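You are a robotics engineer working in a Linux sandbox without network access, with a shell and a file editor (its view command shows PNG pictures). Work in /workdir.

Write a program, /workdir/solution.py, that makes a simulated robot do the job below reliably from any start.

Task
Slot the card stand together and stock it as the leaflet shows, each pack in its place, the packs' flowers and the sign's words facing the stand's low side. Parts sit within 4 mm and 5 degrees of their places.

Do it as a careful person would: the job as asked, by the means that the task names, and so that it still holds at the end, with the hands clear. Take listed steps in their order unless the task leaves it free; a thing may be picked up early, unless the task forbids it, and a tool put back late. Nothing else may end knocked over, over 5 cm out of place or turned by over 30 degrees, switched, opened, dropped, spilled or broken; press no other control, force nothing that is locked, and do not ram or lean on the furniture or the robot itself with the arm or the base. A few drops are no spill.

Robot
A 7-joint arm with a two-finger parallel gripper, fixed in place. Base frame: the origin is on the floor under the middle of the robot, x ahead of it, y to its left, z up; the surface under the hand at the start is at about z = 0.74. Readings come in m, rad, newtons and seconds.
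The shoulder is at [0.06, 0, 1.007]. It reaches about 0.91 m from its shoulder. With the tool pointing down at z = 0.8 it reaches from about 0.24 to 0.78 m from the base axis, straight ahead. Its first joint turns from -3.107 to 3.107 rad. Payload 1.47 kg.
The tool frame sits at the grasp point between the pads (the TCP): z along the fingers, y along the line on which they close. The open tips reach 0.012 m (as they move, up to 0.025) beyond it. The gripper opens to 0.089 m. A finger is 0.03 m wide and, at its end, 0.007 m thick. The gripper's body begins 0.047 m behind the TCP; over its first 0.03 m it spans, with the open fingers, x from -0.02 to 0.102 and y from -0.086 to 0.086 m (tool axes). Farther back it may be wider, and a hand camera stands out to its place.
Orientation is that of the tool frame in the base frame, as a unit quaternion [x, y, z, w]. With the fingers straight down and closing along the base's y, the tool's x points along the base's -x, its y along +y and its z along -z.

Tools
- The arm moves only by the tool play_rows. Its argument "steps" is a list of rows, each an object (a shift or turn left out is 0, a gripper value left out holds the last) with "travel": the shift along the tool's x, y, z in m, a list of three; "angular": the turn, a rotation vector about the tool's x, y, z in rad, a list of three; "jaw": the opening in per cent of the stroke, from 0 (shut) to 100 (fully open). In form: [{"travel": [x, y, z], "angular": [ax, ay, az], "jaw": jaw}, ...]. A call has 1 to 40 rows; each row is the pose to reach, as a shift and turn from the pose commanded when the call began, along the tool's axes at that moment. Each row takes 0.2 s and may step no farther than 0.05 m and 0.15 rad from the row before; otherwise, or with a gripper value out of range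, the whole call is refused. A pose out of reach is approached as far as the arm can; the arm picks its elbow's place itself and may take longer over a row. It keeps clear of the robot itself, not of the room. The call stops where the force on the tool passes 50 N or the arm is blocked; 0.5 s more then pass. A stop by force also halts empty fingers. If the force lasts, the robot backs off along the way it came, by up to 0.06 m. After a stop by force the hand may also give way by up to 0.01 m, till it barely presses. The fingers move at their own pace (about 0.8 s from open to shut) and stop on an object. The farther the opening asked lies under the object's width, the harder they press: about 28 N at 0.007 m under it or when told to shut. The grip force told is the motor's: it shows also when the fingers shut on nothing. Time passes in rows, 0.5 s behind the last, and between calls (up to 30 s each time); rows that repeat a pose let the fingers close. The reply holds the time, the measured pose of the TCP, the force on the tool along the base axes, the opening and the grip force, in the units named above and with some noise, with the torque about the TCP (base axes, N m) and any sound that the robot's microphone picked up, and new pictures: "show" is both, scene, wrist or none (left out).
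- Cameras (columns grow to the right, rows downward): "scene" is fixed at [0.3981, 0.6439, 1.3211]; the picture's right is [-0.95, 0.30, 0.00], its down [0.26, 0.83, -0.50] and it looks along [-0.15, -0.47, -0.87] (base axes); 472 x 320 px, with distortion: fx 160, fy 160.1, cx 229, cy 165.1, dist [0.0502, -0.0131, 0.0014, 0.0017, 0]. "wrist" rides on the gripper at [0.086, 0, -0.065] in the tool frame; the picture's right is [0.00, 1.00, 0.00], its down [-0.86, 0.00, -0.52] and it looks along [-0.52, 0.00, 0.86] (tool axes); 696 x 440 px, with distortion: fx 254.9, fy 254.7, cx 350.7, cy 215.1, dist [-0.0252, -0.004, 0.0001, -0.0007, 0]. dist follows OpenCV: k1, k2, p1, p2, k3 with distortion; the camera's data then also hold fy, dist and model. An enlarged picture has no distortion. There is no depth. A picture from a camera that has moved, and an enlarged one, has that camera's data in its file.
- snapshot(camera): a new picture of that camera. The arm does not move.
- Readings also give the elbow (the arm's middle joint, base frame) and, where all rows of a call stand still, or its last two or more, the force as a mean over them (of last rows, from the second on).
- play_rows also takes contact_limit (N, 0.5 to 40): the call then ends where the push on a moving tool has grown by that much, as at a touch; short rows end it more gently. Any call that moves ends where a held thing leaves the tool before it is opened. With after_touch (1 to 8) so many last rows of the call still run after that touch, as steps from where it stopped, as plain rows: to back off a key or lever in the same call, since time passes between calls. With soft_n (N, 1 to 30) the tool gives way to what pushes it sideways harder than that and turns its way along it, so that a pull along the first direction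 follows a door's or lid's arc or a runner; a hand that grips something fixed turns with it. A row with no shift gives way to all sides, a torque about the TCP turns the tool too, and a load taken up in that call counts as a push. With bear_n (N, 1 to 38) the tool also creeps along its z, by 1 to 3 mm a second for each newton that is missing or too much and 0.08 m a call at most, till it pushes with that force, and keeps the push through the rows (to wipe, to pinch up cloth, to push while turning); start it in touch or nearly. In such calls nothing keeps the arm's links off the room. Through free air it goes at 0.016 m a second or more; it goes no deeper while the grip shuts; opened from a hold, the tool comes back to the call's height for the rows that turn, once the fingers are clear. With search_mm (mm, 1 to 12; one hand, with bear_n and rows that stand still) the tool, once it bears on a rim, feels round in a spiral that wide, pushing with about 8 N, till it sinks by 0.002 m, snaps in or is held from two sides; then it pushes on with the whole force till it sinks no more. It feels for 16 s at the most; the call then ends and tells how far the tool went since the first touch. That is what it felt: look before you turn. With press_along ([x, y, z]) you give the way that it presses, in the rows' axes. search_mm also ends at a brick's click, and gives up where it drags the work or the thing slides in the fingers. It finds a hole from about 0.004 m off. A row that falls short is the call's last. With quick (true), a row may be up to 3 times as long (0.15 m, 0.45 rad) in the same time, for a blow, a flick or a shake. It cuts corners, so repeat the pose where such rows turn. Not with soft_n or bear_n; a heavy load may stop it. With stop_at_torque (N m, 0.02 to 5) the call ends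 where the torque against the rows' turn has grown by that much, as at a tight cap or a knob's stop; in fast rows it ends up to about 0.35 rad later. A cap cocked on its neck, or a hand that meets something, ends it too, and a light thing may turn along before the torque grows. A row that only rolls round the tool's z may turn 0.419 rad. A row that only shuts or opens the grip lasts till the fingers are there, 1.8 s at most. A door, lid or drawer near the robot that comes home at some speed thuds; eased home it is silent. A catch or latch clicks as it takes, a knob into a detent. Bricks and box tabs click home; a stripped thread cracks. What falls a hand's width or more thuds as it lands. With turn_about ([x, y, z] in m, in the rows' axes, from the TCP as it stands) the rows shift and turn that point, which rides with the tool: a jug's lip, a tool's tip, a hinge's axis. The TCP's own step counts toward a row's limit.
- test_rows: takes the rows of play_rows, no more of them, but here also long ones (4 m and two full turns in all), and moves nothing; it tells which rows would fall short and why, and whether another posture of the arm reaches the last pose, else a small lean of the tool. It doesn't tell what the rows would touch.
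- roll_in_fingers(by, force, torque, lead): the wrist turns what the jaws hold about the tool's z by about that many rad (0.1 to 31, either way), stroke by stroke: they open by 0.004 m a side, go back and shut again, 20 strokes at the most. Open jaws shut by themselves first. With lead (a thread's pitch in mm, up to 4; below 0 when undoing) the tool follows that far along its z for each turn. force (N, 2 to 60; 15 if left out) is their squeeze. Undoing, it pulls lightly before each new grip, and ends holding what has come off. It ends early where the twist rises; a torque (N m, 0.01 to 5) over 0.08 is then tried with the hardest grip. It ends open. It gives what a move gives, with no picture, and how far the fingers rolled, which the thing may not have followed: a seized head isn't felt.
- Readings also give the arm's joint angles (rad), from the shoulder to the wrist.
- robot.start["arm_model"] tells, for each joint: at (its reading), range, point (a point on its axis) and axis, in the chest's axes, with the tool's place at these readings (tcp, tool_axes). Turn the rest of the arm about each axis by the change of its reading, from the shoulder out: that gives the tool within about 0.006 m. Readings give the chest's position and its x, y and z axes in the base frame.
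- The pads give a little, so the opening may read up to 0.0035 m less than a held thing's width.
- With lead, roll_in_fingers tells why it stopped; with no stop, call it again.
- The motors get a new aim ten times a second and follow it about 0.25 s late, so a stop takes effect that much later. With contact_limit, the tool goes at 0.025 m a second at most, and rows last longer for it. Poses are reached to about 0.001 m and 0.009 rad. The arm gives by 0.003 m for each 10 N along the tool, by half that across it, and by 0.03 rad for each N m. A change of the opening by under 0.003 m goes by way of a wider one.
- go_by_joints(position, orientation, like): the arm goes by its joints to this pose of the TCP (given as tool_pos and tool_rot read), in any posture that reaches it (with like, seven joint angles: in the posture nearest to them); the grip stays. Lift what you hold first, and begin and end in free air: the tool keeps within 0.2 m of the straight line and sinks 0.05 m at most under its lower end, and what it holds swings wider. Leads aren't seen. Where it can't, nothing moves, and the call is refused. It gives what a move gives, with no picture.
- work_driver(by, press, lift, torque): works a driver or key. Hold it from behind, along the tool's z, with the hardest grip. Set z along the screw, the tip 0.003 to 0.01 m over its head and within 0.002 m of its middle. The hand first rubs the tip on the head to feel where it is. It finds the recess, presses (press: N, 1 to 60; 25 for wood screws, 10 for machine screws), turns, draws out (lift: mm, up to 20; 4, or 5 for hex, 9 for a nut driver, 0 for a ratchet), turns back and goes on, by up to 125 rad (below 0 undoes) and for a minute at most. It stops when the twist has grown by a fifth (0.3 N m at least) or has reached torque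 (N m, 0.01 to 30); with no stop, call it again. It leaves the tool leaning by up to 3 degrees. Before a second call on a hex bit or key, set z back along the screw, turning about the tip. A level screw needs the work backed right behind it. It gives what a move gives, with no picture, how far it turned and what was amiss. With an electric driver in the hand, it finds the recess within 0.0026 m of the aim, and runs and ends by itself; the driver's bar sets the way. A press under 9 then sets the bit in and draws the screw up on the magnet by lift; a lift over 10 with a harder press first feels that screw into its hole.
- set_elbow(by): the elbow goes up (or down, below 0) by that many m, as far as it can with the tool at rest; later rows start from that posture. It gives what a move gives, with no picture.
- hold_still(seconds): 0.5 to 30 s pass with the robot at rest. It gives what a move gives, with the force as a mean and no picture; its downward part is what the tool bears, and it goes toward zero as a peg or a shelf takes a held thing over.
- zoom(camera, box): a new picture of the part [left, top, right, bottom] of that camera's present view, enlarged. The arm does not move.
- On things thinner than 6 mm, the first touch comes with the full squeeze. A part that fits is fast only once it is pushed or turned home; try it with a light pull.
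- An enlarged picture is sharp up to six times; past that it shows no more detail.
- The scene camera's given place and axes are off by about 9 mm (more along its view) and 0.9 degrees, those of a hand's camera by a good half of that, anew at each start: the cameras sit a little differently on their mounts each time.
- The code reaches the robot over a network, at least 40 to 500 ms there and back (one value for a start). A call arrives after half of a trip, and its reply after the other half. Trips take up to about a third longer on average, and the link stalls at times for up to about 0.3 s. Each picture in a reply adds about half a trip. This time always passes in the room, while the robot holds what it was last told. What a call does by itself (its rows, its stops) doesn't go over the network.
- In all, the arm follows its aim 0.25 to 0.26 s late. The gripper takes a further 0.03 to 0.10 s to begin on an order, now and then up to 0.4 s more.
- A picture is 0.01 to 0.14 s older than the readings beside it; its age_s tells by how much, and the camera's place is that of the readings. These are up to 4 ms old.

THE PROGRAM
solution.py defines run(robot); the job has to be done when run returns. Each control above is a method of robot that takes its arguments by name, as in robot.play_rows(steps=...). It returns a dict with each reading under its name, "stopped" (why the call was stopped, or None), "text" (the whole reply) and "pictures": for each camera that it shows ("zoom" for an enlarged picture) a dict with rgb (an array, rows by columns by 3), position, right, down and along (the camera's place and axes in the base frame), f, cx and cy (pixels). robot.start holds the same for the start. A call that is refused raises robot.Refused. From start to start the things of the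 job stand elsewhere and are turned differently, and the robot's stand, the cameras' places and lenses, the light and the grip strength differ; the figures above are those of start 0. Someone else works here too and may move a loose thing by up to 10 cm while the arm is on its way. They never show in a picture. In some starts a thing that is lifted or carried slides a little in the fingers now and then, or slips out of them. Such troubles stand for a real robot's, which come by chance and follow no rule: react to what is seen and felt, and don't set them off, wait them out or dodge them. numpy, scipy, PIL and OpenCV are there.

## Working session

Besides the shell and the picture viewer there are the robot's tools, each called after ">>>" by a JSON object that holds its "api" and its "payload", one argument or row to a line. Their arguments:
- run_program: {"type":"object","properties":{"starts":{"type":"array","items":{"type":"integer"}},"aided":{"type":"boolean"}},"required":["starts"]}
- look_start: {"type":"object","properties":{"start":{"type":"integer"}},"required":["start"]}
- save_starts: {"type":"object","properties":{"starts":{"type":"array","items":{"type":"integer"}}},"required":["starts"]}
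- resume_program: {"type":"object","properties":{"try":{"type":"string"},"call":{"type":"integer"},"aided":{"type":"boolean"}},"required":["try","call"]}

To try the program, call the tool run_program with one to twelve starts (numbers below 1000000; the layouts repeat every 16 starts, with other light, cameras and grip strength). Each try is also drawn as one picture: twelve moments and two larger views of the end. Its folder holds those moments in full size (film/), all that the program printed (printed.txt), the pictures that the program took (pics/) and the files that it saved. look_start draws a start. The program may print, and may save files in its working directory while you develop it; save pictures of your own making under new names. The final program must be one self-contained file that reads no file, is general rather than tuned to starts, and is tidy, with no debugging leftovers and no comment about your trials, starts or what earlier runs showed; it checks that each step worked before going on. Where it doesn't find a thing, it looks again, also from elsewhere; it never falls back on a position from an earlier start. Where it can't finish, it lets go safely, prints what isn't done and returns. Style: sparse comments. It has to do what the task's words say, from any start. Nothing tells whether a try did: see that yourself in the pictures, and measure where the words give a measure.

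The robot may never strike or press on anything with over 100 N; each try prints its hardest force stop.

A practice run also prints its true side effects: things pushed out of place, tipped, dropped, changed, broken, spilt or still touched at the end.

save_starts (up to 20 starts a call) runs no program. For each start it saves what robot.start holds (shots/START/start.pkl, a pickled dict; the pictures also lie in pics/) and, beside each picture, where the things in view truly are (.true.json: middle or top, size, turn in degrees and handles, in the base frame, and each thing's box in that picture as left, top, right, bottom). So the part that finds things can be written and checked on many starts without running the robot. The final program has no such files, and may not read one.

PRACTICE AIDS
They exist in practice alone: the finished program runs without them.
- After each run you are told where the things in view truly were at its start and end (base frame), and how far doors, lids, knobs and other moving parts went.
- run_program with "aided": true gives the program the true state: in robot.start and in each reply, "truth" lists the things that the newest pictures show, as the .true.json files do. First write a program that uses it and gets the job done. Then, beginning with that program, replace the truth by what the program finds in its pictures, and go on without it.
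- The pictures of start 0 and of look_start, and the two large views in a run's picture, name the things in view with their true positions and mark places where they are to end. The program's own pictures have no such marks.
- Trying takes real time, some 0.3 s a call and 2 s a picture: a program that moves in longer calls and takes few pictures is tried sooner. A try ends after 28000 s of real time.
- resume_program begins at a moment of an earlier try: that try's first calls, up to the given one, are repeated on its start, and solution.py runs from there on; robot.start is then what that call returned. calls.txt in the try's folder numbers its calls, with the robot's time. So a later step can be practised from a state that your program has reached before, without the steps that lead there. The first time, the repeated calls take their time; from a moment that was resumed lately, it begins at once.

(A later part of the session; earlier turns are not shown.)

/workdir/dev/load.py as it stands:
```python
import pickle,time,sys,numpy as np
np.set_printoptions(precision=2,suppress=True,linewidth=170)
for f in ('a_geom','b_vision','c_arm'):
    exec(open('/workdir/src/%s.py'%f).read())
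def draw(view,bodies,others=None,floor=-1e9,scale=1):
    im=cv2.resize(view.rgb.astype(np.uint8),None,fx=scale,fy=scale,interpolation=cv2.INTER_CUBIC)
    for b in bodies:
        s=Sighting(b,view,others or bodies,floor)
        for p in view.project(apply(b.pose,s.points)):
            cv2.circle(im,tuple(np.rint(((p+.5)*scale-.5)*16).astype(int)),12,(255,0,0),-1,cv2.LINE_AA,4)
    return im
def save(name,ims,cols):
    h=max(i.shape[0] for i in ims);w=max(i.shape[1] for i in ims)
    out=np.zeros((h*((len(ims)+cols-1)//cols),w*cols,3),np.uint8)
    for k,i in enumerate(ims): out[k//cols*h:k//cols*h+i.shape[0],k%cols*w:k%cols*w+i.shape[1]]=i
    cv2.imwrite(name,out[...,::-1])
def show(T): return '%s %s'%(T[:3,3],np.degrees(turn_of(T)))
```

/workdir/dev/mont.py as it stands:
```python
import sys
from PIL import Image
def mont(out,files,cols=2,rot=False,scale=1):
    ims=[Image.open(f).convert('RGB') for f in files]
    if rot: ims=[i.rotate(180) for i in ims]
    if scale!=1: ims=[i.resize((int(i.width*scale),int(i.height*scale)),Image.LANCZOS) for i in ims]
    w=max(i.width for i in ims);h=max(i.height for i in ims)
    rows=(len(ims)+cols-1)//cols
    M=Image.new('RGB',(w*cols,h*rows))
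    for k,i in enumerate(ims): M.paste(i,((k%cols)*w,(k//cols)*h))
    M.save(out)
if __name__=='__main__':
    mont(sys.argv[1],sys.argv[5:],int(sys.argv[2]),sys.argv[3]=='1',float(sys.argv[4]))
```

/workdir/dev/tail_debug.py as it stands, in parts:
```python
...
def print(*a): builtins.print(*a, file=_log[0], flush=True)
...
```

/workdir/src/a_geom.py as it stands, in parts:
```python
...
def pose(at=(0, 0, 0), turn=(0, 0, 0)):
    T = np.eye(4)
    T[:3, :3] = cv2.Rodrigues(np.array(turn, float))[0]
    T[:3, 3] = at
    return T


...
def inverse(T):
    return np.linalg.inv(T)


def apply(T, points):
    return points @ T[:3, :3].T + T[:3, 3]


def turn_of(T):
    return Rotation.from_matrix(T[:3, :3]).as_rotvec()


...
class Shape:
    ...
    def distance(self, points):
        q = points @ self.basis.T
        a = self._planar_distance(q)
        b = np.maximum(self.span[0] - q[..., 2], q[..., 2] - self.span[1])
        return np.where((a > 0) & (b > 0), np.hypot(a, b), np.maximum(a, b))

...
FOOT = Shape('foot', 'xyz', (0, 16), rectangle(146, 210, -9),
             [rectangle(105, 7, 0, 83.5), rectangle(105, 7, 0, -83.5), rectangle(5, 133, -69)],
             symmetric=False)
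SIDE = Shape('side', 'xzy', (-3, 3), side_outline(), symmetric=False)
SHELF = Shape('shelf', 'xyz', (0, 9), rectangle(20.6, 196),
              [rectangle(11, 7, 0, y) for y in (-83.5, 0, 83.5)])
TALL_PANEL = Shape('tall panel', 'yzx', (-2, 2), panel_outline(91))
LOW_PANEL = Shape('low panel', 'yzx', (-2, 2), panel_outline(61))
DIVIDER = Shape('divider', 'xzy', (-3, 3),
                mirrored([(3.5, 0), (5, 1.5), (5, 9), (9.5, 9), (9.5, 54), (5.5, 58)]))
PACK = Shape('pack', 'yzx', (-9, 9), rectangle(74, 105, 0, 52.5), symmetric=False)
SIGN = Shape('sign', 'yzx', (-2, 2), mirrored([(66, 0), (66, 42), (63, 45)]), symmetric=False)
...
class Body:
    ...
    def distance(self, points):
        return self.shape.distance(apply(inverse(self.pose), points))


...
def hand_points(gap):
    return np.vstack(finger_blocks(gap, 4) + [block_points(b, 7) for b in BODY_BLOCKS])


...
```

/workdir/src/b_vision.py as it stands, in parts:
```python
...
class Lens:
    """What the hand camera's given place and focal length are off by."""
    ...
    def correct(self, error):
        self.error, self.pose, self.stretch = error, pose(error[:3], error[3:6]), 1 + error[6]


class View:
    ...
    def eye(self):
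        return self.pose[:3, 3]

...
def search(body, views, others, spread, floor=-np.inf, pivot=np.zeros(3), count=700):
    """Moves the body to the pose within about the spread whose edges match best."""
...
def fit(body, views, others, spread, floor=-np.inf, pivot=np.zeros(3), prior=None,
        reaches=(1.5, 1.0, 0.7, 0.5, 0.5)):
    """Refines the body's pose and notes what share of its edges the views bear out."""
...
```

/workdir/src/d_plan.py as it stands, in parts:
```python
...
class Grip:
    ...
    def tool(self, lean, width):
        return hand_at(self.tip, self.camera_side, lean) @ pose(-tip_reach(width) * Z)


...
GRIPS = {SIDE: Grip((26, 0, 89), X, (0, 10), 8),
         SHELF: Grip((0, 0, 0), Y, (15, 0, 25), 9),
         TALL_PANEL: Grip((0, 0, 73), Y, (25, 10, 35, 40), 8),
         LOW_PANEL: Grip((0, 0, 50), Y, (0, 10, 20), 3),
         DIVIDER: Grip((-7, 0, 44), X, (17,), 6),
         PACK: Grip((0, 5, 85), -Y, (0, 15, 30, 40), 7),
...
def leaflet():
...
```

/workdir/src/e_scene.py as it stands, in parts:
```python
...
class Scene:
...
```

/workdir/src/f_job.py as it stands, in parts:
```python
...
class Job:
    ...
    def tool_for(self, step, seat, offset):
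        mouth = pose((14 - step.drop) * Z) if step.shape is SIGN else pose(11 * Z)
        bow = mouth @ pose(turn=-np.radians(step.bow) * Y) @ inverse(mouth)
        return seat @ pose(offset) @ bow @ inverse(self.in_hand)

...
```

```bash
cd /workdir && sed -i "s/for f in ('a_geom','b_vision','c_arm'):/import glob\nfor f in sorted(glob.glob('\/workdir\/src\/[a-z]_*.py')):/; s/exec(open('\/workdir\/src\/%s.py'%f).read())/exec(open(f).read())/" dev/load.py && cat > dev/clr.py <<'EOF'
exec(open('/workdir/dev/load.py').read())
sc=Scene(Body(FOOT,np.eye(4)))
j=Job.__new__(Job)
for st in leaflet():
    g=GRIPS[st.shape]; w=st.shape.size@g.axis; out=[]
    for lean in g.leans:
        j.in_hand=inverse(g.tool(lean,w))
        T=j.tool_for(st,pose(st.seat),(0,0,st.drop))
        P=apply(T,hand_points(w+g.slack))
        out.append((lean,min((round(float(b.distance(P).min()),1),b.shape.name) for b in sc.bodies)))
    print(st.name,out)
    sc.placed.append(Body(st.shape,pose(st.seat)))
EOF
python3 dev/clr.py
```

```text
left side [(0, (72.7, 'foot')), (10, (70.6, 'foot'))]
right side [(0, (72.7, 'foot')), (10, (70.6, 'foot'))]
front shelf [(15, (16.8, 'side')), (0, (24.7, 'side')), (25, (-0.4, 'side'))]
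middle shelf [(15, (18.2, 'shelf')), (0, (21.3, 'shelf')), (25, (12.3, 'side'))]
back shelf [(15, (18.2, 'shelf')), (0, (21.3, 'shelf')), (25, (16.2, 'shelf'))]
front tall panel [(25, (4.6, 'shelf')), (10, (7.6, 'shelf')), (35, (2.8, 'shelf')), (40, (2.0, 'shelf'))]
middle tall panel [(25, (4.6, 'shelf')), (10, (7.6, 'shelf')), (35, (2.8, 'shelf')), (40, (2.0, 'shelf'))]
back tall panel [(25, (13.2, 'tall panel')), (10, (14.9, 'tall panel')), (35, (12.4, 'tall panel')), (40, (12.2, 'tall panel'))]
low panel [(0, (1.0, 'tall panel')), (10, (-0.2, 'tall panel')), (20, (-0.4, 'tall panel'))]
front divider [(17, (4.0, 'tall panel'))]
middle divider [(17, (4.0, 'tall panel'))]
back divider [(17, (4.0, 'tall panel'))]
pink pack [(0, (12.2, 'tall panel')), (15, (11.6, 'tall panel')), (30, (11.5, 'tall panel')), (40, (8.0, 'tall panel'))]
green pack [(0, (12.2, 'tall panel')), (15, (11.6, 'tall panel')), (30, (11.0, 'pack')), (40, (5.7, 'pack'))]
yellow pack [(0, (10.0, 'pack')), (15, (7.0, 'pack')), (30, (4.0, 'pack')), (40, (2.2, 'pack'))]
blue pack [(0, (10.0, 'pack')), (15, (7.0, 'pack')), (30, (4.0, 'pack')), (40, (2.2, 'pack'))]
purple pack [(0, (10.0, 'pack')), (15, (7.0, 'pack')), (30, (4.0, 'pack')), (40, (2.2, 'pack'))]
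orange pack [(0, (10.0, 'pack')), (15, (7.0, 'pack')), (30, (4.0, 'pack')), (40, (2.2, 'pack'))]
sign [(40, (2.2, 'low panel'))]
```

>>> {"api": "run_program", "payload": {
  "starts": [0],
  "aided": true
}}

```text
start 0: the program ran to its end; ended at 132 s after 84 calls; force stops 0; side effects: card stand side0 is still touched; picture: runs/008_start0/film.png
truly, at the start (base frame, m): stepped side middle [0.571, 0.313, 0.819], turned 45.0 degrees; stepped side middle [0.603, 0.281, 0.819], turned -135.0 degrees; low panel middle [0.226, 0.58, 0.782], turned -45.0 degrees; tall panel middle [0.252, 0.606, 0.797], turned -45.0 degrees; tall panel middle [0.279, 0.632, 0.797], turned -45.0 degrees; tall panel middle [0.305, 0.658, 0.797], turned -45.0 degrees; stand shelf middle [0.189, 0.542, 0.761], turned -44.0 degrees; divider middle [0.429, 0.174, 0.782], turned 45.0 degrees; stand shelf middle [0.156, 0.51, 0.761], turned -47.0 degrees; divider middle [0.46, 0.142, 0.782], turned 45.0 degrees; stand shelf middle [0.124, 0.477, 0.761], turned -44.0 degrees; divider middle [0.492, 0.11, 0.782], turned 45.0 degrees; pink card pack middle [0.721, 0.159, 0.804], turned -45.0 degrees; green card pack middle [0.692, 0.265, 0.804], turned -45.0 degrees; yellow card pack middle [0.682, 0.12, 0.804], turned -45.0 degrees; blue card pack middle [0.759, 0.198, 0.804], turned -45.0 degrees
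truly, at the end (base frame, m): stepped side middle [0.355, 0.425, 0.825], turned 47.0 degrees; stepped side middle [0.603, 0.281, 0.819], turned -135.0 degrees; low panel middle [0.226, 0.58, 0.782], turned -45.0 degrees; tall panel middle [0.252, 0.606, 0.797], turned -45.0 degrees; tall panel middle [0.279, 0.632, 0.797], turned -45.0 degrees; tall panel middle [0.305, 0.658, 0.797], turned -45.0 degrees; stand shelf middle [0.189, 0.542, 0.761], turned -44.0 degrees; divider middle [0.429, 0.174, 0.782], turned 45.0 degrees; stand shelf middle [0.156, 0.51, 0.761], turned -47.0 degrees; divider middle [0.46, 0.142, 0.782], turned 45.0 degrees; stand shelf middle [0.124, 0.477, 0.761], turned -44.0 degrees; divider middle [0.492, 0.11, 0.782], turned 45.0 degrees; pink card pack middle [0.721, 0.159, 0.804], turned -45.0 degrees; green card pack middle [0.692, 0.265, 0.804], turned -45.0 degrees; yellow card pack middle [0.682, 0.12, 0.804], turned -45.0 degrees; blue card pack middle [0.759, 0.198, 0.804], turned -45.0 degrees
^^^^^^^^^^
  File "solution.py", line 1215, in run
    Job(robot).work()
    ~~~~~~~~~~~~~~~^^
  File "solution.py", line 1208, in work
    self.insert(step)
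    ~~~~~~~~~~~^^^^^^
  File "solution.py", line 1167, in insert
    raise Setback('it does not go in')
<run_path>.Setback: it does not go in

left ['left side', 'right side', 'front shelf'] real 199 cpu 18
```

```bash
cd /workdir && head -75 runs/008_start0/log.txt | cut -c1-200; tail -42 runs/008_start0/replies.txt | cut -c1-330 | head -18
```

```text
lens [-0.99 -1.3   1.31 -4.94  3.38 -5.94 -0.4 ] [413.84 372.28 751.4 ] [ 0.09  0.08 45.49] [-12.24  -0.08  -0.01] [-0.11 -0.04 -0.05] [157.75 423.18]
faces pack None 1.0
faces pack None 1.0
faces pack 0.0 1.0
faces pack None 1.0
faces pack 1.0 1.0
faces sign 0.0 None
hue 80.94343
hue 45.527626
hue 59.999985
hue 305.00015
hue 280.74072
lens [-1.14 -1.49  1.65 -5.27  3.61 -4.39 -0.77] [413.9  372.24 751.18] [ 0.    0.   45.41]
  pack green 0.85 [ 118.72 -271.88    0.9 ] [   1.03    0.28 -179.99]
  pack orange 0.8 [  62.27 -271.45    0.93] [  0.37  -0.52 178.89]
  pack yellow 0.81 [   9.05 -366.73    0.81] [   1.61    0.25 -179.94]
  pack pink 0.8 [  62.78 -366.66    0.65] [ -0.41  -0.32 179.91]
  pack purple 0.72 [   8.89 -272.22    0.67] [-0.17 -0.8   0.13]
  tall panel  0.84 [ 87.33 279.79   2.23] [-0.    0.47 -0.37]
  tall panel  0.86 [124.56 279.7    3.52] [ 0.05  0.46 -0.48]
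  tall panel  0.78 [ 50.09 279.97   2.18] [ 0.05  0.65 -0.21]
  side  0.83 [  67.91 -152.19    1.57] [ 0.02 -0.18  0.02]
  side  0.82 [  65.52 -197.64    1.69] [ -0.23  -0.18 179.89]
  low panel  0.66 [ 14.82 280.2    1.95] [0.41 0.09 0.33]
  sign  0.78 [ -79.83 -339.46    1.29] [ -1.11  -1.43 179.74]
  divider  0.74 [-131.45 -195.12    2.61] [-0.09 -0.04  0.07]
  divider  0.78 [-132.54 -240.4     2.67] [-0.43  0.09 -1.33]
  divider  0.7 [-131.47 -150.19    2.33] [-0.04  0.04 -0.33]
left side 56.5 [-2.285, -0.581, 2.149, 1.353, 0.534, 1.412, -0.913]
  look 0.95 [-0.72 -0.72 -0.1 ] [ 0.17  0.06 -0.02]
  gap 6.0 [-0.1  0.8 -0.2] [ 0.07  0.3  -0.18] [ 0.3   0.21 -0.02]
  held 0.86 [-0.12 -0.2  -0.04] [-0.   -0.07 -0.15] | slid 0.79 [10.94  0.34 -6.89] [ 0.33 -6.86 -0.14]
  foot 0.97 [ 0.03 -0.59 -0.33] [ 0.01 -0.01  0.  ]
  held 0.83 [-0.05  0.02 -0.05] [ 0.04  0.01 -0.04] | slid 0.85 [-0.8  -0.01  0.16] [ 0.06  0.37 -0.01]
  foot 0.98 [ 0.21 -0.21 -0.12] [ 0.   -0.   -0.03]
  ready [ 0.   -0.44 21.11] [-0.07 -0.03  0.13] [-0.6 -0.5 -0.7]
  down [ 0.36 -0.22 16.46] [-0.02  0.08  0.13] [ 0.3  0.  -0.1] stopped in row 8: the force on the tool changed by as much as was asked; the commanded pose now lies on the row's line, as far along as 
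  held 0.81 [ 0.01 -0.05 -0.04] [-0.02  0.03  0.12] | slid 0.86 [ 2.15  0.02 -0.64] [ 0.01 -1.02  0.13]
  foot 0.96 [ 0.16  0.03 -0.01] [-0.  0.  0.]
  ready [ 0.12  0.59 19.92] [0.22 0.11 0.21] [ 0.3  0.2 -0.1]
  down [0.08 0.16 2.82] [-0.12 -0.12  0.11] [-0.2 -0.2  1.2] stopped in row 15: the force on the tool changed by as much as was asked; the commanded pose now lies on the row's line, as far along as th
  held 0.84 [-0.03 -0.01 -0.03] [ 0.02  0.   -0.02] | slid 0.9 [-6.71  0.12  2.13] [ 0.18  3.38 -0.08]
  foot 0.97 [-0.71 -0.55 -0.05] [0.  0.  0.3]
  ready [1.22 0.39 7.74] [ 0.1 -0.2 -0.1] [-0.1 -0.7  0. ]
  down [0.67 0.68 2.92] [ 0.21 -0.25 -0.1 ] [-0.1 -0.7  0.7] stopped in row 7: the force on the tool changed by as much as was asked; the commanded pose now lies on the row's line, as far along as the
  held 0.86 [-0.03  0.04  0.  ] [ 0.04  0.01 -0.01] | slid 0.91 [-6.5   0.16  2.17] [ 0.23  3.33 -0.04]
  foot 0.98 [-0.33 -0.73  0.2 ] [-0.01  0.01  0.21]
  ready [-0.71  0.11  7.3 ] [-0.17 -0.07  0.1 ] [0.6 1.2 0.1]
  down [-1.01 -0.24  2.67] [-0.32 -0.13  0.2 ] [-0.5  0.3  0.9] stopped in row 6: the force on the tool changed by as much as was asked; the commanded pose now lies on the row's line, as far along as 
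  held 0.86 [-0.06 -0.03 -0.03] [-0.01  0.03 -0.  ] | slid 0.86 [-7.05  0.05  2.94] [ 0.1   3.8  -0.03]
  foot 0.97 [-1.06 -0.92 -0.04] [-0.01 -0.03  0.71]
  ready [0.61 0.88 6.57] [-0.06 -0.32 -0.14] [-0.1  0.2  0.2]
  down [0.11 1.02 3.01] [ 0.17  0.21 -0.09] [0.6 0.4 0.9] stopped in row 7: the force on the tool changed by as much as was asked; the commanded pose now lies on the row's line, as far along as the to
  held 0.85 [-0.04  0.11  0.01] [ 0.08  0.01 -0.  ] | slid 0.84 [-7.    0.15  2.92] [ 0.17  3.75 -0.02]
  foot 0.98 [-0.87  0.06 -0.04] [0.01 0.01 0.41]
  ready [ 0.01 -1.61  7.69] [-0.26 -0.08  0.08] [-1.   1.8  0.9]
  down [-0.18 -1.19  2.71] [-0.11 -0.02 -0.03] [ 0.1  0.2 -1. ] stopped in row 7: the force on the tool changed by as much as was asked; the commanded pose now lies on the row's line, as far along as 
Traceback (most recent call last):
  File "solution.py", line 1247, in run
    try: _run(_Spy(robot))
         ~~~~^^^^^^^^^^^^^
  File "solution.py", line 1215, in run
    Job(robot).work()
    ~~~~~~~~~~~~~~~^^
  File "solution.py", line 1208, in work
    self.insert(step)
    ~~~~~~~~~~~^^^^^^
  File "solution.py", line 1167, in insert
    raise Setback('it does not go in')
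<run_path>.Setback: it does not go in

43 zoom ['align', '_new_picture', 'picture'] 0 {'clock': None, 'tool_pos': None, 'force': None, 'finger_gap': None, 'grip_force': None, 'joint angles': None, 'stopped': None} []
44 play_rows ['work', 'insert', 'move'] 1 {'clock': 86.0, 'tool_pos': [0.3741, 0.4498, 0.9097], 'force': [0.1, -0.3, -0.7], 'finger_gap': 0.006, 'grip_force': 26.8, 'joint angles': [-1.688, -0.354, 2.587, 1.815, 0.215, 1.025, 0.023], 'stopped': None} []
45 play_rows ['work', 'insert', 'move'] 8 {'clock': 88.1, 'tool_pos': [0.3743, 0.4501, 0.8853], 'force': [-0.3, -0.7, 0.6], 'finger_gap': 0.006, 'grip_force': 27.1, 'joint angles': [-1.686, -0.391, 2.587, 1.843, 0.244, 0.967, -0.005], 'stopped': None} []
46 zoom ['align', '_new_picture', 'picture'] 0 {'clock': None, 'tool_pos': None, 'force': None, 'finger_gap': None, 'grip_force': None, 'joint angles': None, 'stopped': None} []
47 play_rows ['insert', 'settle', 'move'] 2 {'clock': 89.3, 'tool_pos': [0.3744, 0.4504, 0.8855], 'force': [0.4, -0.2, -0.4], 'finger_gap': 0.006, 'grip_force': 27.3, 'joint angles': [-1.684, -0.398, 2.583, 1.833, 0.244, 0.981, 0.005], 'stopped': None} []
48 play_rows ['insert', 'settle', 'move'] 2 {'clock': 90.3, 'tool_pos': [0.3741, 0.4501, 0.8864], 'force': [-0.3, 0.6, -0.6], 'finger_gap': 0.006, 'grip_force': 27.0, 'joint angles': [-1.682, -0.394, 2.581, 1.833, 0.243, 0.983, 0.005], 'stopped': None} []
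49 play_rows ['insert', 'settle', 'move'] 2 {'clock': 91.2, 'tool_pos': [0.3742, 0.4495, 0.8856], 'force': [0.5, 0.3, -0.3], 'finger_gap': 0.006, 'grip_force': 27.2, 'joint angles': [-1.682, -0.391, 2.581, 1.841, 0.244, 0.972, -0.002], 'stopped': None} []
50 play_rows ['insert', 'settle', 'move'] 2 {'clock': 92.2, 'tool_pos': [0.3743, 0.4496, 0.886], 'force': [-0.6, -0.5, -0.7], 'finger_gap': 0.006, 'grip_force': 27.0, 'joint angles': [-1.682, -0.391, 2.581, 1.841, 0.244, 0.974, -0.002], 'stopped': None} []
51 play_rows ['work', 'insert', 'move'] 17 {'clock': 94.3, 'tool_pos': [0.3746, 0.4501, 0.8813], 'force': [0.3, 0.0, -0.1], 'finger_gap': 0.006, 'grip_force': 27.5, 'joint angles': [-1.679, -0.401, 2.578, 1.843, 0.255, 0.965, -0.009], 'stopped': "stopped in row 8: the force on the tool changed by as much as was asked; the comman
52 play_rows ['work', 'insert', 'move'] 4 {'clock': 95.7, 'tool_pos': [0.3741, 0.4495, 0.8849], 'force': [-0.2, 1.2, -0.8], 'finger_gap': 0.006, 'grip_force': 27.2, 'joint angles': [-1.674, -0.394, 2.573, 1.843, 0.25, 0.972, -0.007], 'stopped': None} []
53 zoom ['align', '_new_picture', 'picture'] 0 {'clock': None, 'tool_pos': None, 'force': None, 'finger_gap': None, 'grip_force': None, 'joint angles': None, 'stopped': None} []
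54 play_rows ['insert', 'settle', 'move'] 2 {'clock': 96.9, 'tool_pos': [0.3742, 0.4496, 0.8859], 'force': [-0.4, -0.2, -0.5], 'finger_gap': 0.006, 'grip_force': 27.5, 'joint angles': [-1.672, -0.393, 2.569, 1.841, 0.25, 0.974, 0.002], 'stopped': None} []
55 play_rows ['insert', 'settle', 'move'] 2 {'clock': 97.9, 'tool_pos': [0.3747, 0.4508, 0.8858], 'force': [0.7, -0.5, -0.6], 'finger_gap': 0.006, 'grip_force': 26.9, 'joint angles': [-1.672, -0.396, 2.569, 1.836, 0.251, 0.976, 0.002], 'stopped': None} []
56 play_rows ['insert', 'settle', 'move'] 2 {'clock': 98.8, 'tool_pos': [0.374, 0.4492, 0.8849], 'force': [0.2, -0.4, -0.2], 'finger_gap': 0.006, 'grip_force': 27.5, 'joint angles': [-1.674, -0.393, 2.571, 1.843, 0.255, 0.974, -0.01], 'stopped': None} []
57 play_rows ['insert', 'settle', 'move'] 2 {'clock': 99.8, 'tool_pos': [0.3743, 0.4503, 0.8848], 'force': [0.3, 0.2, -0.1], 'finger_gap': 0.006, 'grip_force': 27.1, 'joint angles': [-1.676, -0.396, 2.571, 1.838, 0.257, 0.976, -0.01], 'stopped': None} []
58 play_rows ['work', 'insert', 'move'] 16 {'clock': 103.5, 'tool_pos': [0.3738, 0.4501, 0.8678], 'force': [-0.2, -0.2, 1.2], 'finger_gap': 0.006, 'grip_force': 27.1, 'joint angles': [-1.665, -0.422, 2.566, 1.861, 0.278, 0.932, -0.017], 'stopped': "stopped in row 15: the force on the tool changed by as much as was asked; the com
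59 play_rows ['work', 'insert', 'move'] 4 {'clock': 104.8, 'tool_pos': [0.374, 0.4501, 0.8717], 'force': [-1.0, 0.4, -0.1], 'finger_gap': 0.006, 'grip_force': 27.5, 'joint angles': [-1.662, -0.417, 2.562, 1.855, 0.274, 0.942, -0.016], 'stopped': None} []
60 zoom ['align', '_new_picture', 'picture'] 0 {'clock': None, 'tool_pos': None, 'force': None, 'finger_gap': None, 'grip_force': None, 'joint angles': None, 'stopped': None} []
```

```bash
cd /workdir && cat > dev/tail_exp.py <<'EOF'


import pickle
np.set_printoptions(precision=2,suppress=True,linewidth=200)
def run(robot):
    log=open('log.txt','w')
    def P(r): return pose(np.array(r['tool_pos'])*1000,Rotation.from_quat(r['tool_rot']).as_rotvec())
    def rows(d,a=(0,0,0),n=1,rest=1,**k):
        R=[{'travel':(np.array(d)*i/n/1000).tolist(),'angular':(np.array(a)*i/n/1000).tolist()} for i in range(1,n+1)]
        if 'jaw' in k:
            j=k.pop('jaw'); [r.update(jaw=j) for r in R]
        return robot.play_rows(steps=R+R[-1:]*rest,**k)
    T0=P(robot.start); print(robot.start['text'],file=log)
    for i in range(6):
        r=rows((0,0,1)); print((inverse(T0)@P(r))[:3,3],r['force'],r['wrist_torque'],file=log)
    print(r['text'],file=log)
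    for i in range(7):
        r=rows((0,0,-1)); print((inverse(T0)@P(r))[:3,3],r['force'],file=log)
    rows((0,0,1)); rows((0,0,0),rest=3,jaw=30); r=rows((0,0,-70),n=4,rest=3)
    T0=P(r); C=np.eye(4); q0=np.array(r['joint angles'])
    def go(d,a=(0,0,0),**k):
        nonlocal C
        r=rows(d,a,**k); C=C@pose(d,np.array(a)/1000); E=inverse(T0@C)@P(r)
        print(d,a,k,'err',E[:3,3],turn_of(E)*1000,'q',(np.array(r['joint angles'])-q0)*1000,file=log)
    for i in range(3): go((0,0,0))
    for s in (1,1,1,1,-1,-1,-1,-1,1,-1,1): go((0,0.3*s,0))
    for s in (1,1,1,-1,-1,-1,1,-1): go((0.3*s,0,0))
    for s in (1,1,1,-1,-1,1): go((0,0,0),(0,0,2*s))
    for s in (1,1,-1,-1,1): go((0,0,0),(2*s,0,0))
    for i in range(3): go((0,0,2))
    for s in (1,1,-1,-1,1): go((0,.3*s,2))
    for s in (1,1,-1,-1,1): go((.3*s,0,2))
    go((0,0,0),rest=10)
    go((0,0,6),n=4,contact_limit=6)
    go((0,0,6),n=4,contact_limit=6)
    log.close()
EOF
cat src/a_geom.py dev/tail_exp.py > solution.py; python3 dev/mont.py /tmp/m.png 2 0 0.9 d0/footC_0.png d0/footC_1.png d0/footC_2.png d0/footC_3.png
```

```text
(no output)
```

>>> {"api": "resume_program", "payload": {
  "try": "008_start0",
  "call": 58
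}}

```text
start 0: the program ran to its end; ended at 172 s after 65 calls; force stops 0; side effects: none; picture: runs/009_start0/film.png
truly, at the start (base frame, m): stepped side middle [0.571, 0.313, 0.819], turned 45.0 degrees; stepped side middle [0.603, 0.281, 0.819], turned -135.0 degrees; low panel middle [0.226, 0.58, 0.782], turned -45.0 degrees; tall panel middle [0.252, 0.606, 0.797], turned -45.0 degrees; tall panel middle [0.279, 0.632, 0.797], turned -45.0 degrees; tall panel middle [0.305, 0.658, 0.797], turned -45.0 degrees; stand shelf middle [0.189, 0.542, 0.761], turned -44.0 degrees; divider middle [0.429, 0.174, 0.782], turned 45.0 degrees; stand shelf middle [0.156, 0.51, 0.761], turned -47.0 degrees; divider middle [0.46, 0.142, 0.782], turned 45.0 degrees; stand shelf middle [0.124, 0.477, 0.761], turned -44.0 degrees; divider middle [0.492, 0.11, 0.782], turned 45.0 degrees; pink card pack middle [0.721, 0.159, 0.804], turned -45.0 degrees; green card pack middle [0.692, 0.265, 0.804], turned -45.0 degrees; yellow card pack middle [0.682, 0.12, 0.804], turned -45.0 degrees; blue card pack middle [0.759, 0.198, 0.804], turned -45.0 degrees
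truly, at the end (base frame, m): stepped side middle [0.356, 0.432, 0.82], turned 45.0 degrees; stepped side middle [0.603, 0.281, 0.819], turned -135.0 degrees; low panel middle [0.226, 0.58, 0.782], turned -45.0 degrees; tall panel middle [0.252, 0.606, 0.797], turned -45.0 degrees; tall panel middle [0.279, 0.632, 0.797], turned -45.0 degrees; tall panel middle [0.305, 0.658, 0.797], turned -45.0 degrees; stand shelf middle [0.189, 0.542, 0.761], turned -44.0 degrees; divider middle [0.429, 0.174, 0.782], turned 45.0 degrees; stand shelf middle [0.156, 0.51, 0.761], turned -47.0 degrees; divider middle [0.46, 0.142, 0.782], turned 45.0 degrees; stand shelf middle [0.124, 0.477, 0.761], turned -44.0 degrees; divider middle [0.492, 0.11, 0.782], turned 45.0 degrees; pink card pack middle [0.721, 0.159, 0.804], turned -45.0 degrees; green card pack middle [0.692, 0.265, 0.804], turned -45.0 degrees; yellow card pack middle [0.682, 0.12, 0.804], turned -45.0 degrees; blue card pack middle [0.759, 0.198, 0.804], turned -45.0 degrees
```

View /tmp/m.png

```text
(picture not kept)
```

```bash
cd /workdir && cat $(ls -d runs/* | tail -1)/log.txt
```

```text
clock: 103.5
tool_pos: [0.3734, 0.4502, 0.868]
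tool_rot: [0.922, 0.387, 0.004, 0.0]
force: [-0.7, 0.3, 0.4]
wrist_torque: [0.04, 0.01, -0.03]
finger_gap: 0.0059
grip_force: 26.6
joint angles: [-1.665, -0.422, 2.566, 1.861, 0.278, 0.932, -0.017]
elbow: [0.1018, 0.1576, 1.2572]
joints allow a turn about the tool's z of: [3.491, -3.142]
chest position: [-0.0001, -0.0, 1.007]
chest axes: [[1.0, 0.0, 0.0], [0.0, 1.0, 0.0], [0.0, 0.0, 1.0]]
stopped in row 15: the force on the tool changed by as much as was asked; the commanded pose now lies on the row's line, as far along as the tool got
[0.42 0.15 0.  ] [-1.0, -0.7, 2.6] [-0.01, 0.09, -0.04]
[0.56 0.15 0.  ] [-1.8, -0.6, 3.9] [0.0, 0.05, -0.01]
[0.91 0.36 0.31] [-1.3, -1.3, 5.7] [-0.03, 0.09, -0.03]
[1.06 0.36 0.31] [-2.0, -1.9, 8.8] [-0.07, 0.09, -0.06]
[1.27 0.29 0.31] [-2.5, -2.0, 9.7] [-0.11, 0.17, -0.04]
[1.05 0.5  0.31] [-3.8, -2.4, 9.6] [-0.05, 0.15, -0.02]
clock: 109.3
tool_pos: [0.3745, 0.4506, 0.8677]
tool_rot: [0.923, 0.386, 0.003, -0.001]
force: [-3.8, -2.4, 9.6]
wrist_torque: [-0.05, 0.15, -0.02]
finger_gap: 0.0059
grip_force: 27.2
joint angles: [-1.665, -0.426, 2.564, 1.857, 0.283, 0.934, -0.021]
elbow: [0.1067, 0.158, 1.2575]
joints allow a turn about the tool's z of: [3.491, -3.142]
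chest position: [-0.0003, -0.0002, 1.007]
chest axes: [[1.0, 0.0, 0.0002], [0.0, 1.0, 0.0002], [-0.0002, -0.0002, 1.0]]
[1.34 0.37 0.31] [-2.6, -1.8, 9.4]
[1.05 0.5  0.31] [-2.4, -0.6, 6.7]
[1.27 0.44 0.31] [-1.2, -0.8, 5.6]
[1.34 0.37 0.31] [-2.1, -0.8, 4.8]
[0.77 0.64 0.31] [0.0, 1.8, 1.9]
[0.77 0.5  0.21] [0.4, 0.2, -0.5]
[ 0.71  0.01 -0.49] [-1.0, 1.1, -0.1]
(0, 0, 0) (0, 0, 0) {} err [-0.  -0.   0.2] [ 0.77 -1.84 -0.  ] q [0. 0. 0. 0. 0. 0. 0.]
(0, 0, 0) (0, 0, 0) {} err [0.07 0.07 0.2 ] [ 0.77 -1.84 -0.  ] q [0. 0. 0. 0. 0. 0. 0.]
(0, 0, 0) (0, 0, 0) {} err [-0.    0.14  0.2 ] [ 0.77 -1.84 -0.  ] q [0. 0. 0. 0. 0. 0. 0.]
(0, 0.3, 0) (0, 0, 0) {} err [-0.  -0.3  0.2] [ 0.77 -1.84 -0.  ] q [0. 0. 0. 0. 0. 0. 0.]
(0, 0.3, 0) (0, 0, 0) {} err [-0.   -0.46  0.2 ] [ 0.77 -1.84 -0.  ] q [0. 0. 0. 0. 0. 0. 0.]
(0, 0.3, 0) (0, 0, 0) {} err [-0.72  0.51  0.2 ] [ 0.77 -1.84 -0.  ] q [ 0.  1. -2.  2.  0.  0. -4.]
(0, 0.3, 0) (0, 0, 0) {} err [-0.65  0.14  0.2 ] [ 0.77 -1.84 -0.  ] q [ 0.  1. -2.  2.  0.  0. -4.]
(0, -0.3, 0) (0, 0, 0) {} err [-0.65  0.44  0.2 ] [ 0.77 -1.84 -0.  ] q [ 0.  1. -2.  2.  0.  0. -4.]
(0, -0.3, 0) (0, 0, 0) {} err [-0.08  0.03  0.7 ] [ 0.77 -1.84 -0.  ] q [ 2. -2. -4.  0.  1.  0. -4.]
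(0, -0.3, 0) (0, 0, 0) {} err [-0.08  0.33  0.7 ] [ 0.77 -1.84 -0.  ] q [ 2. -2. -2.  0.  1.  0. -4.]
(0, -0.3, 0) (0, 0, 0) {} err [-0.29 -0.29  0.8 ] [ 0.77 -1.84 -0.  ] q [ 4.  0. -4.  2.  1. -2. -2.]
(0, 0.3, 0) (0, 0, 0) {} err [-0.22 -0.52  0.8 ] [ 0.77 -1.84 -0.  ] q [ 4.  0. -4.  2.  1. -2. -2.]
(0, -0.3, 0) (0, 0, 0) {} err [-0.22 -0.22  0.8 ] [ 0.77 -1.84 -0.  ] q [ 4.  0. -4.  2.  1. -2. -2.]
(0, 0.3, 0) (0, 0, 0) {} err [-0.22 -0.52  0.9 ] [ 0.77 -1.84 -0.  ] q [ 4.  0. -4.  2.  1. -2. -2.]
(0.3, 0, 0) (0, 0, 0) {} err [-0.52 -0.52  0.8 ] [ 0.77 -1.84 -0.  ] q [ 4.  0. -4.  2.  1. -2. -2.]
(0.3, 0, 0) (0, 0, 0) {} err [-0.26  0.62  0.81] [ 0.76 -1.85  2.62] q [ 2. -2. -4.  0.  3.  0. -4.]
(0.3, 0, 0) (0, 0, 0) {} err [-0.63  0.55  0.91] [ 0.77 -1.84 -0.  ] q [ 2. -2. -4.  0.  3.  0. -4.]
(-0.3, 0, 0) (0, 0, 0) {} err [-0.33  0.55  0.81] [ 0.77 -1.84 -0.  ] q [ 2. -2. -4.  0.  3.  0. -4.]
(-0.3, 0, 0) (0, 0, 0) {} err [-0.1   0.48  0.8 ] [ 0.77 -1.84 -0.  ] q [ 2. -2. -4.  0.  3.  0. -4.]
(-0.3, 0, 0) (0, 0, 0) {} err [0.2  0.48 0.8 ] [ 0.77 -1.84 -0.  ] q [ 2. -2. -4.  0.  3.  0. -4.]
(0.3, 0, 0) (0, 0, 0) {} err [-0.1   0.48  0.8 ] [ 0.77 -1.84 -0.  ] q [ 2. -2. -4.  0.  3.  0. -4.]
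(-0.3, 0, 0) (0, 0, 0) {} err [0.2  0.48 0.8 ] [ 0.77 -1.84 -0.  ] q [ 2. -2. -4.  0.  3.  0. -4.]
(0, 0, 0) (0, 0, 2) {} err [-0.37 -0.24  1.2 ] [ 0.77 -1.85 -2.  ] q [ 4.  0. -4.  2.  1. -2. -2.]
(0, 0, 0) (0, 0, 2) {} err [-0.3  -0.16  1.2 ] [ 0.72 -1.87  6.77] q [ 6. -2. -5.  2.  3.  0.  7.]
(0, 0, 0) (0, 0, 2) {} err [-0.3  -0.16  1.1 ] [ 0.73 -1.87  2.92] q [ 6. -2. -5.  2.  3.  0.  7.]
(0, 0, 0) (0, 0, -2) {} err [-0.29 -0.16  1.1 ] [ 0.73 -1.87  4.92] q [ 6. -2. -5.  2.  3.  0.  7.]
(0, 0, 0) (0, 0, -2) {} err [-0.29 -0.16  1.1 ] [ 0.73 -1.86  6.92] q [ 6. -2. -5.  2.  3.  0.  7.]
(0, 0, 0) (0, 0, 2) {} err [-0.29 -0.16  1.1 ] [ 0.73 -1.87  4.92] q [ 6. -2. -5.  2.  3.  0.  7.]
(0, 0, 0) (2, 0, 0) {} err [-0.29 -0.16  1.1 ] [-1.27 -1.86  4.92] q [ 6. -2. -5.  2.  3.  0.  7.]
(0, 0, 0) (2, 0, 0) {} err [-0.29 -0.16  1.1 ] [-3.27 -1.86  4.93] q [ 6. -2. -5.  2.  3.  0.  7.]
(0, 0, 0) (-2, 0, 0) {} err [-0.29 -0.16  1.1 ] [-1.27 -1.86  4.92] q [ 6. -2. -5.  2.  3.  0.  7.]
(0, 0, 0) (-2, 0, 0) {} err [-0.29 -0.16  1.1 ] [ 0.73 -1.87  4.92] q [ 6. -2. -5.  2.  3.  0.  7.]
(0, 0, 0) (2, 0, 0) {} err [0.06 0.62 0.8 ] [-1.28 -1.86  6.77] q [ 4. -2. -7.  0.  3.  0.  5.]
(0, 0, 2) (0, 0, 0) {} err [0.04 0.47 1.2 ] [-1.27 -1.86  4.92] q [ 6. -6. -7.  4.  7. -6.  3.]
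(0, 0, 2) (0, 0, 0) {} err [0.02 0.47 1.2 ] [-1.27 -1.86  4.92] q [  6.  -7.  -7.   7.   8. -11.   2.]
(0, 0, 2) (0, 0, 0) {} err [-0.77 -0.46  1.19] [-1.27 -1.86  4.92] q [  9.  -9.  -7.  12.   8. -16.   2.]
(0, 0.3, 2) (0, 0, 0) {} err [-0.16  0.16  1.1 ] [-1.27 -1.86  4.92] q [  7. -13.  -9.  14.  12. -21.  -2.]
(0, 0.3, 2) (0, 0, 0) {} err [-1.02  0.28  0.19] [-1.27 -1.86  4.92] q [  9. -11.  -9.  19.  12. -25.  -2.]
(0, -0.3, 2) (0, 0, 0) {} err [-0.69  0.36  0.5 ] [-1.27 -1.86  4.92] q [  9. -14.  -9.  21.  15. -30.  -4.]
(0, -0.3, 2) (0, 0, 0) {} err [-0.36  0.59  1.1 ] [-1.27 -1.86  4.92] q [  9. -18. -10.  24.  19. -35.  -5.]
(0, 0.3, 2) (0, 0, 0) {} err [-0.38  0.29  1.  ] [-1.27 -1.86  4.92] q [  9. -21. -10.  28.  21. -41.  -7.]
(0.3, 0, 2) (0, 0, 0) {} err [-0.62  0.35  1.1 ] [-1.27 -1.86  4.92] q [  9. -23. -10.  30.  22. -44.  -9.]
(0.3, 0, 2) (0, 0, 0) {} err [-0.16  0.    1.21] [-1.27 -1.86  4.92] q [  9. -28.  -9.  28.  28. -48. -11.]
(-0.3, 0, 2) (0, 0, 0) {} err [-0.09 -0.07  1.  ] [-1.27 -1.86  4.92] q [  9. -32. -10.  31.  29. -53. -12.]
(-0.3, 0, 2) (0, 0, 0) {} err [0.47 0.06 1.11] [-1.27 -1.86  4.92] q [  9. -34. -10.  35.  31. -58. -14.]
(0.3, 0, 2) (0, 0, 0) {} err [ 0.02 -0.22  0.31] [-1.27 -1.86  4.92] q [  9. -35. -10.  37.  33. -62. -14.]
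(0, 0, 0) (0, 0, 0) {'rest': 10} err [ 0.09 -0.15  0.21] [-1.27 -1.86  4.92] q [  9. -35. -10.  37.  33. -60. -14.]
(0, 0, 6) (0, 0, 0) {'n': 4, 'contact_limit': 6} err [-0.25  0.12  0.4 ] [-1.27 -1.86  4.92] q [ 11. -44. -10.  45.  42. -75. -21.]
(0, 0, 6) (0, 0, 0) {'n': 4, 'contact_limit': 6} err [-0.45  0.39  0.7 ] [-1.27 -1.86  4.92] q [ 13. -51. -10.  56.  49. -91. -25.]
```

```bash
cd /workdir && cat >> dev/load.py <<'EOF'
import json,os
SH={s.name:s for s in (FOOT,SIDE,SHELF,TALL_PANEL,LOW_PANEL,DIVIDER,PACK,SIGN)}
def unpack(b): return b and Body(SH[b[0]],b[1].copy(),b[2])
def load_run(run):
    d=glob.glob('/workdir/runs/'+run)[0]; S=pickle.load(open(d+'/states.pkl','rb'))
    files=sorted(glob.glob(d+'/pics/*zoom.png'),key=lambda f:int(os.path.basename(f).split('_')[0]))
    files=files[len(files)-len(S):]
    for s,f in zip(S,files): s['file']=f
    return S
def view_of(s,lens=None):
    p=json.load(open(s['file'][:-3]+'json')); p['rgb']=cv2.imread(s['file'])[...,::-1]
    if lens is None: lens=Lens(); lens.correct(s['lens'])
    return View(p,s['gap'],lens)
def scene_of(s):
    sc=Scene(unpack(s['foot'])); sc.loose=[unpack(b) for b in s['loose']]; sc.placed=[unpack(b) for b in s['placed']]; return sc
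KL=np.array([1,1,1,1e3,1e3,1e3,1e3])
EOF
cat > /tmp/t6.py <<'EOF'
exec(open('/workdir/dev/load.py').read())
S=load_run('008*'); lens=Lens(); lens.correct(S[-1]['lens']); V=[view_of(s,lens) for s in S]
F=S[17]['foot'][1]
print(open('/workdir/runs/008_start0/replies.txt').read()[:0])
R=open('/workdir/runs/008_start0/replies.txt').read().split('\n')
for i,(s,v) in enumerate(zip(S,V)):
    b=Body(FOOT,F); search(b,[v],[],(3,3,3,.01,.01,.02)); fit(b,[v],[],(19,19,19,.04,.04,.1),reaches=(2,1,1,.7,.5))
    print(i,s['who'],s['call'],round(v.f),show(inverse(F)@b.pose),round(b.support,2),R[s['call']-2].split("angles': ")[-1][:60])
save('/tmp/m.png',[cv2.resize(v.rgb.astype(np.uint8),None,fx=.5,fy=.5,interpolation=cv2.INTER_AREA) for v in V[:20]],4)
EOF
python3 /tmp/t6.py
```

```text
0 find_foot 3 219 [-2.08  0.2   0.29] [0.05 0.19 0.01] 0.98 [0.394, -0.492, -0.003, 2.306, -0.012, 0.944, 0.009], 'stopp
1 look_at 5 219 [-0.31 -0.13  0.07] [ 0.87 -0.22  0.05] 0.96 [0.592, -0.311, 0.176, 1.95, 0.077, 1.215, -0.061], 'stopped
2 look_at 7 412 [ 0.11 -0.01 -0.4 ] [-0.01  0.21 -0.04] 0.95 [0.654, 0.148, 0.12, 1.979, -0.021, 1.011, -1.522], 'stopped
3 look_at 9 386 [ 0.1   0.28 -0.35] [0.39 0.06 0.07] 0.97 [0.232, 0.291, 0.01, 1.969, 0.735, 1.241, -2.248], 'stopped'
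4 look_at 11 456 [-0.17 -0.1  -0.56] [-0.26  0.19 -0.05] 0.96 [-1.431, -0.41, 2.697, 1.719, -0.443, 1.347, 2.129], 'stoppe
5 look_at 13 339 [ 0.05 -0.11 -0.05] [0.24 0.07 0.03] 0.95 [-1.754, -0.555, 2.543, 1.593, 0.187, 1.257, 2.452], 'stoppe
6 look_at 15 411 [-1.4  -0.58 -6.83] [-3.57 -1.11 -0.89] 0.95 [-1.806, 0.719, 1.813, 2.32, -0.452, 0.621, -0.546], 'stoppe
7 look_at 17 408 [-1.64 -0.3   0.87] [-0.11  0.39 -0.03] 0.96 [-2.112, 0.801, 2.34, 2.723, -0.506, 0.536, -0.166], 'stoppe
8 look_at 19 409 [-0.18 -0.26 -0.09] [-0.14 -0.13 -0.05] 0.97 [-2.019, 0.841, 2.789, 2.882, -0.552, 0.513, 0.417], 'stoppe
9 look_at 21 408 [0.53 0.38 1.32] [0.1  0.47 0.05] 0.93 [-1.443, 0.555, 2.831, 2.655, -0.838, 0.674, 1.182], 'stoppe
10 look_at 23 409 [ 1.31  0.95 -6.45] [ 3.72  0.31 -0.3 ] 0.95 [-0.902, 0.089, 2.644, 2.22, -0.77, 0.782, 1.447], 'stopped'
11 look_at 25 358 [-0.2   0.24 -7.2 ] [ 3.42  1.6  -1.28] 0.95 [-1.274, -0.496, 2.545, 1.318, 0.237, 1.344, 0.494], 'stoppe
12 look_at 27 358 [ 0.99  0.06 -0.03] [ 0.13 -0.05 -0.04] 0.98 [-1.25, -0.168, 2.349, 1.751, 0.101, 1.21, 0.283], 'stopped'
13 look_at 29 357 [-0.13 -0.11 -0.18] [0.27 0.11 0.02] 0.95 [-1.323, 0.01, 2.138, 1.906, -0.01, 1.171, 0.03], 'stopped':
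14 look_at 31 359 [-1.24 -0.03  0.96] [0.21 0.03 0.01] 0.98 [-1.649, -0.213, 2.007, 1.773, 0.237, 1.22, -0.492], 'stoppe
15 look_at 33 357 [-5.51  1.58 -7.6 ] [-3.09  1.36  1.02] 0.89 [-2.285, -0.581, 2.149, 1.353, 0.534, 1.412, -0.913], 'stopp
16 pick 36 764 [-0.17 -1.05 -1.74] [-1.02 -1.41 -0.26] 0.94 [-2.22, -0.604, 2.625, 1.339, 0.302, 1.265, -0.398], 'stoppe
17 align 43 365 [ 0.03 -0.61 -0.37] [ 0.01 -0.02 -0.01] 0.94 [-1.686, -0.356, 2.587, 1.81, 0.211, 1.035, 0.028], 'stopped
18 align 46 374 [ 0.22 -0.81 -0.51] [-0.01 -0.02 -0.01] 0.96 [-1.686, -0.391, 2.587, 1.843, 0.244, 0.967, -0.005], 'stopp
19 align 53 371 [ 0.38 -0.78 -0.5 ] [-0.   -0.02 -0.01] 0.94 [-1.674, -0.394, 2.573, 1.843, 0.25, 0.972, -0.007], 'stoppe
20 align 60 373 [-0.32 -1.32 -0.54] [-0.   -0.    0.27] 0.95 [-1.662, -0.417, 2.562, 1.855, 0.274, 0.942, -0.016], 'stopp
21 align 67 375 [-0.58 -2.04 -0.24] [0.04 0.01 0.45] 0.96 [-1.656, -0.415, 2.552, 1.861, 0.283, 0.941, -0.03], 'stoppe
22 align 71 371 [-1.75 -2.98 -0.58] [-0.17 -0.1   1.23] 0.95 [-1.646, -0.415, 2.543, 1.864, 0.281, 0.944, -0.037], 'stopp
23 align 78 371 [-2.47 -2.96 -0.22] [ 0.13 -0.    1.55] 0.96 [-1.639, -0.412, 2.534, 1.869, 0.286, 0.944, -0.049], 'stopp
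```

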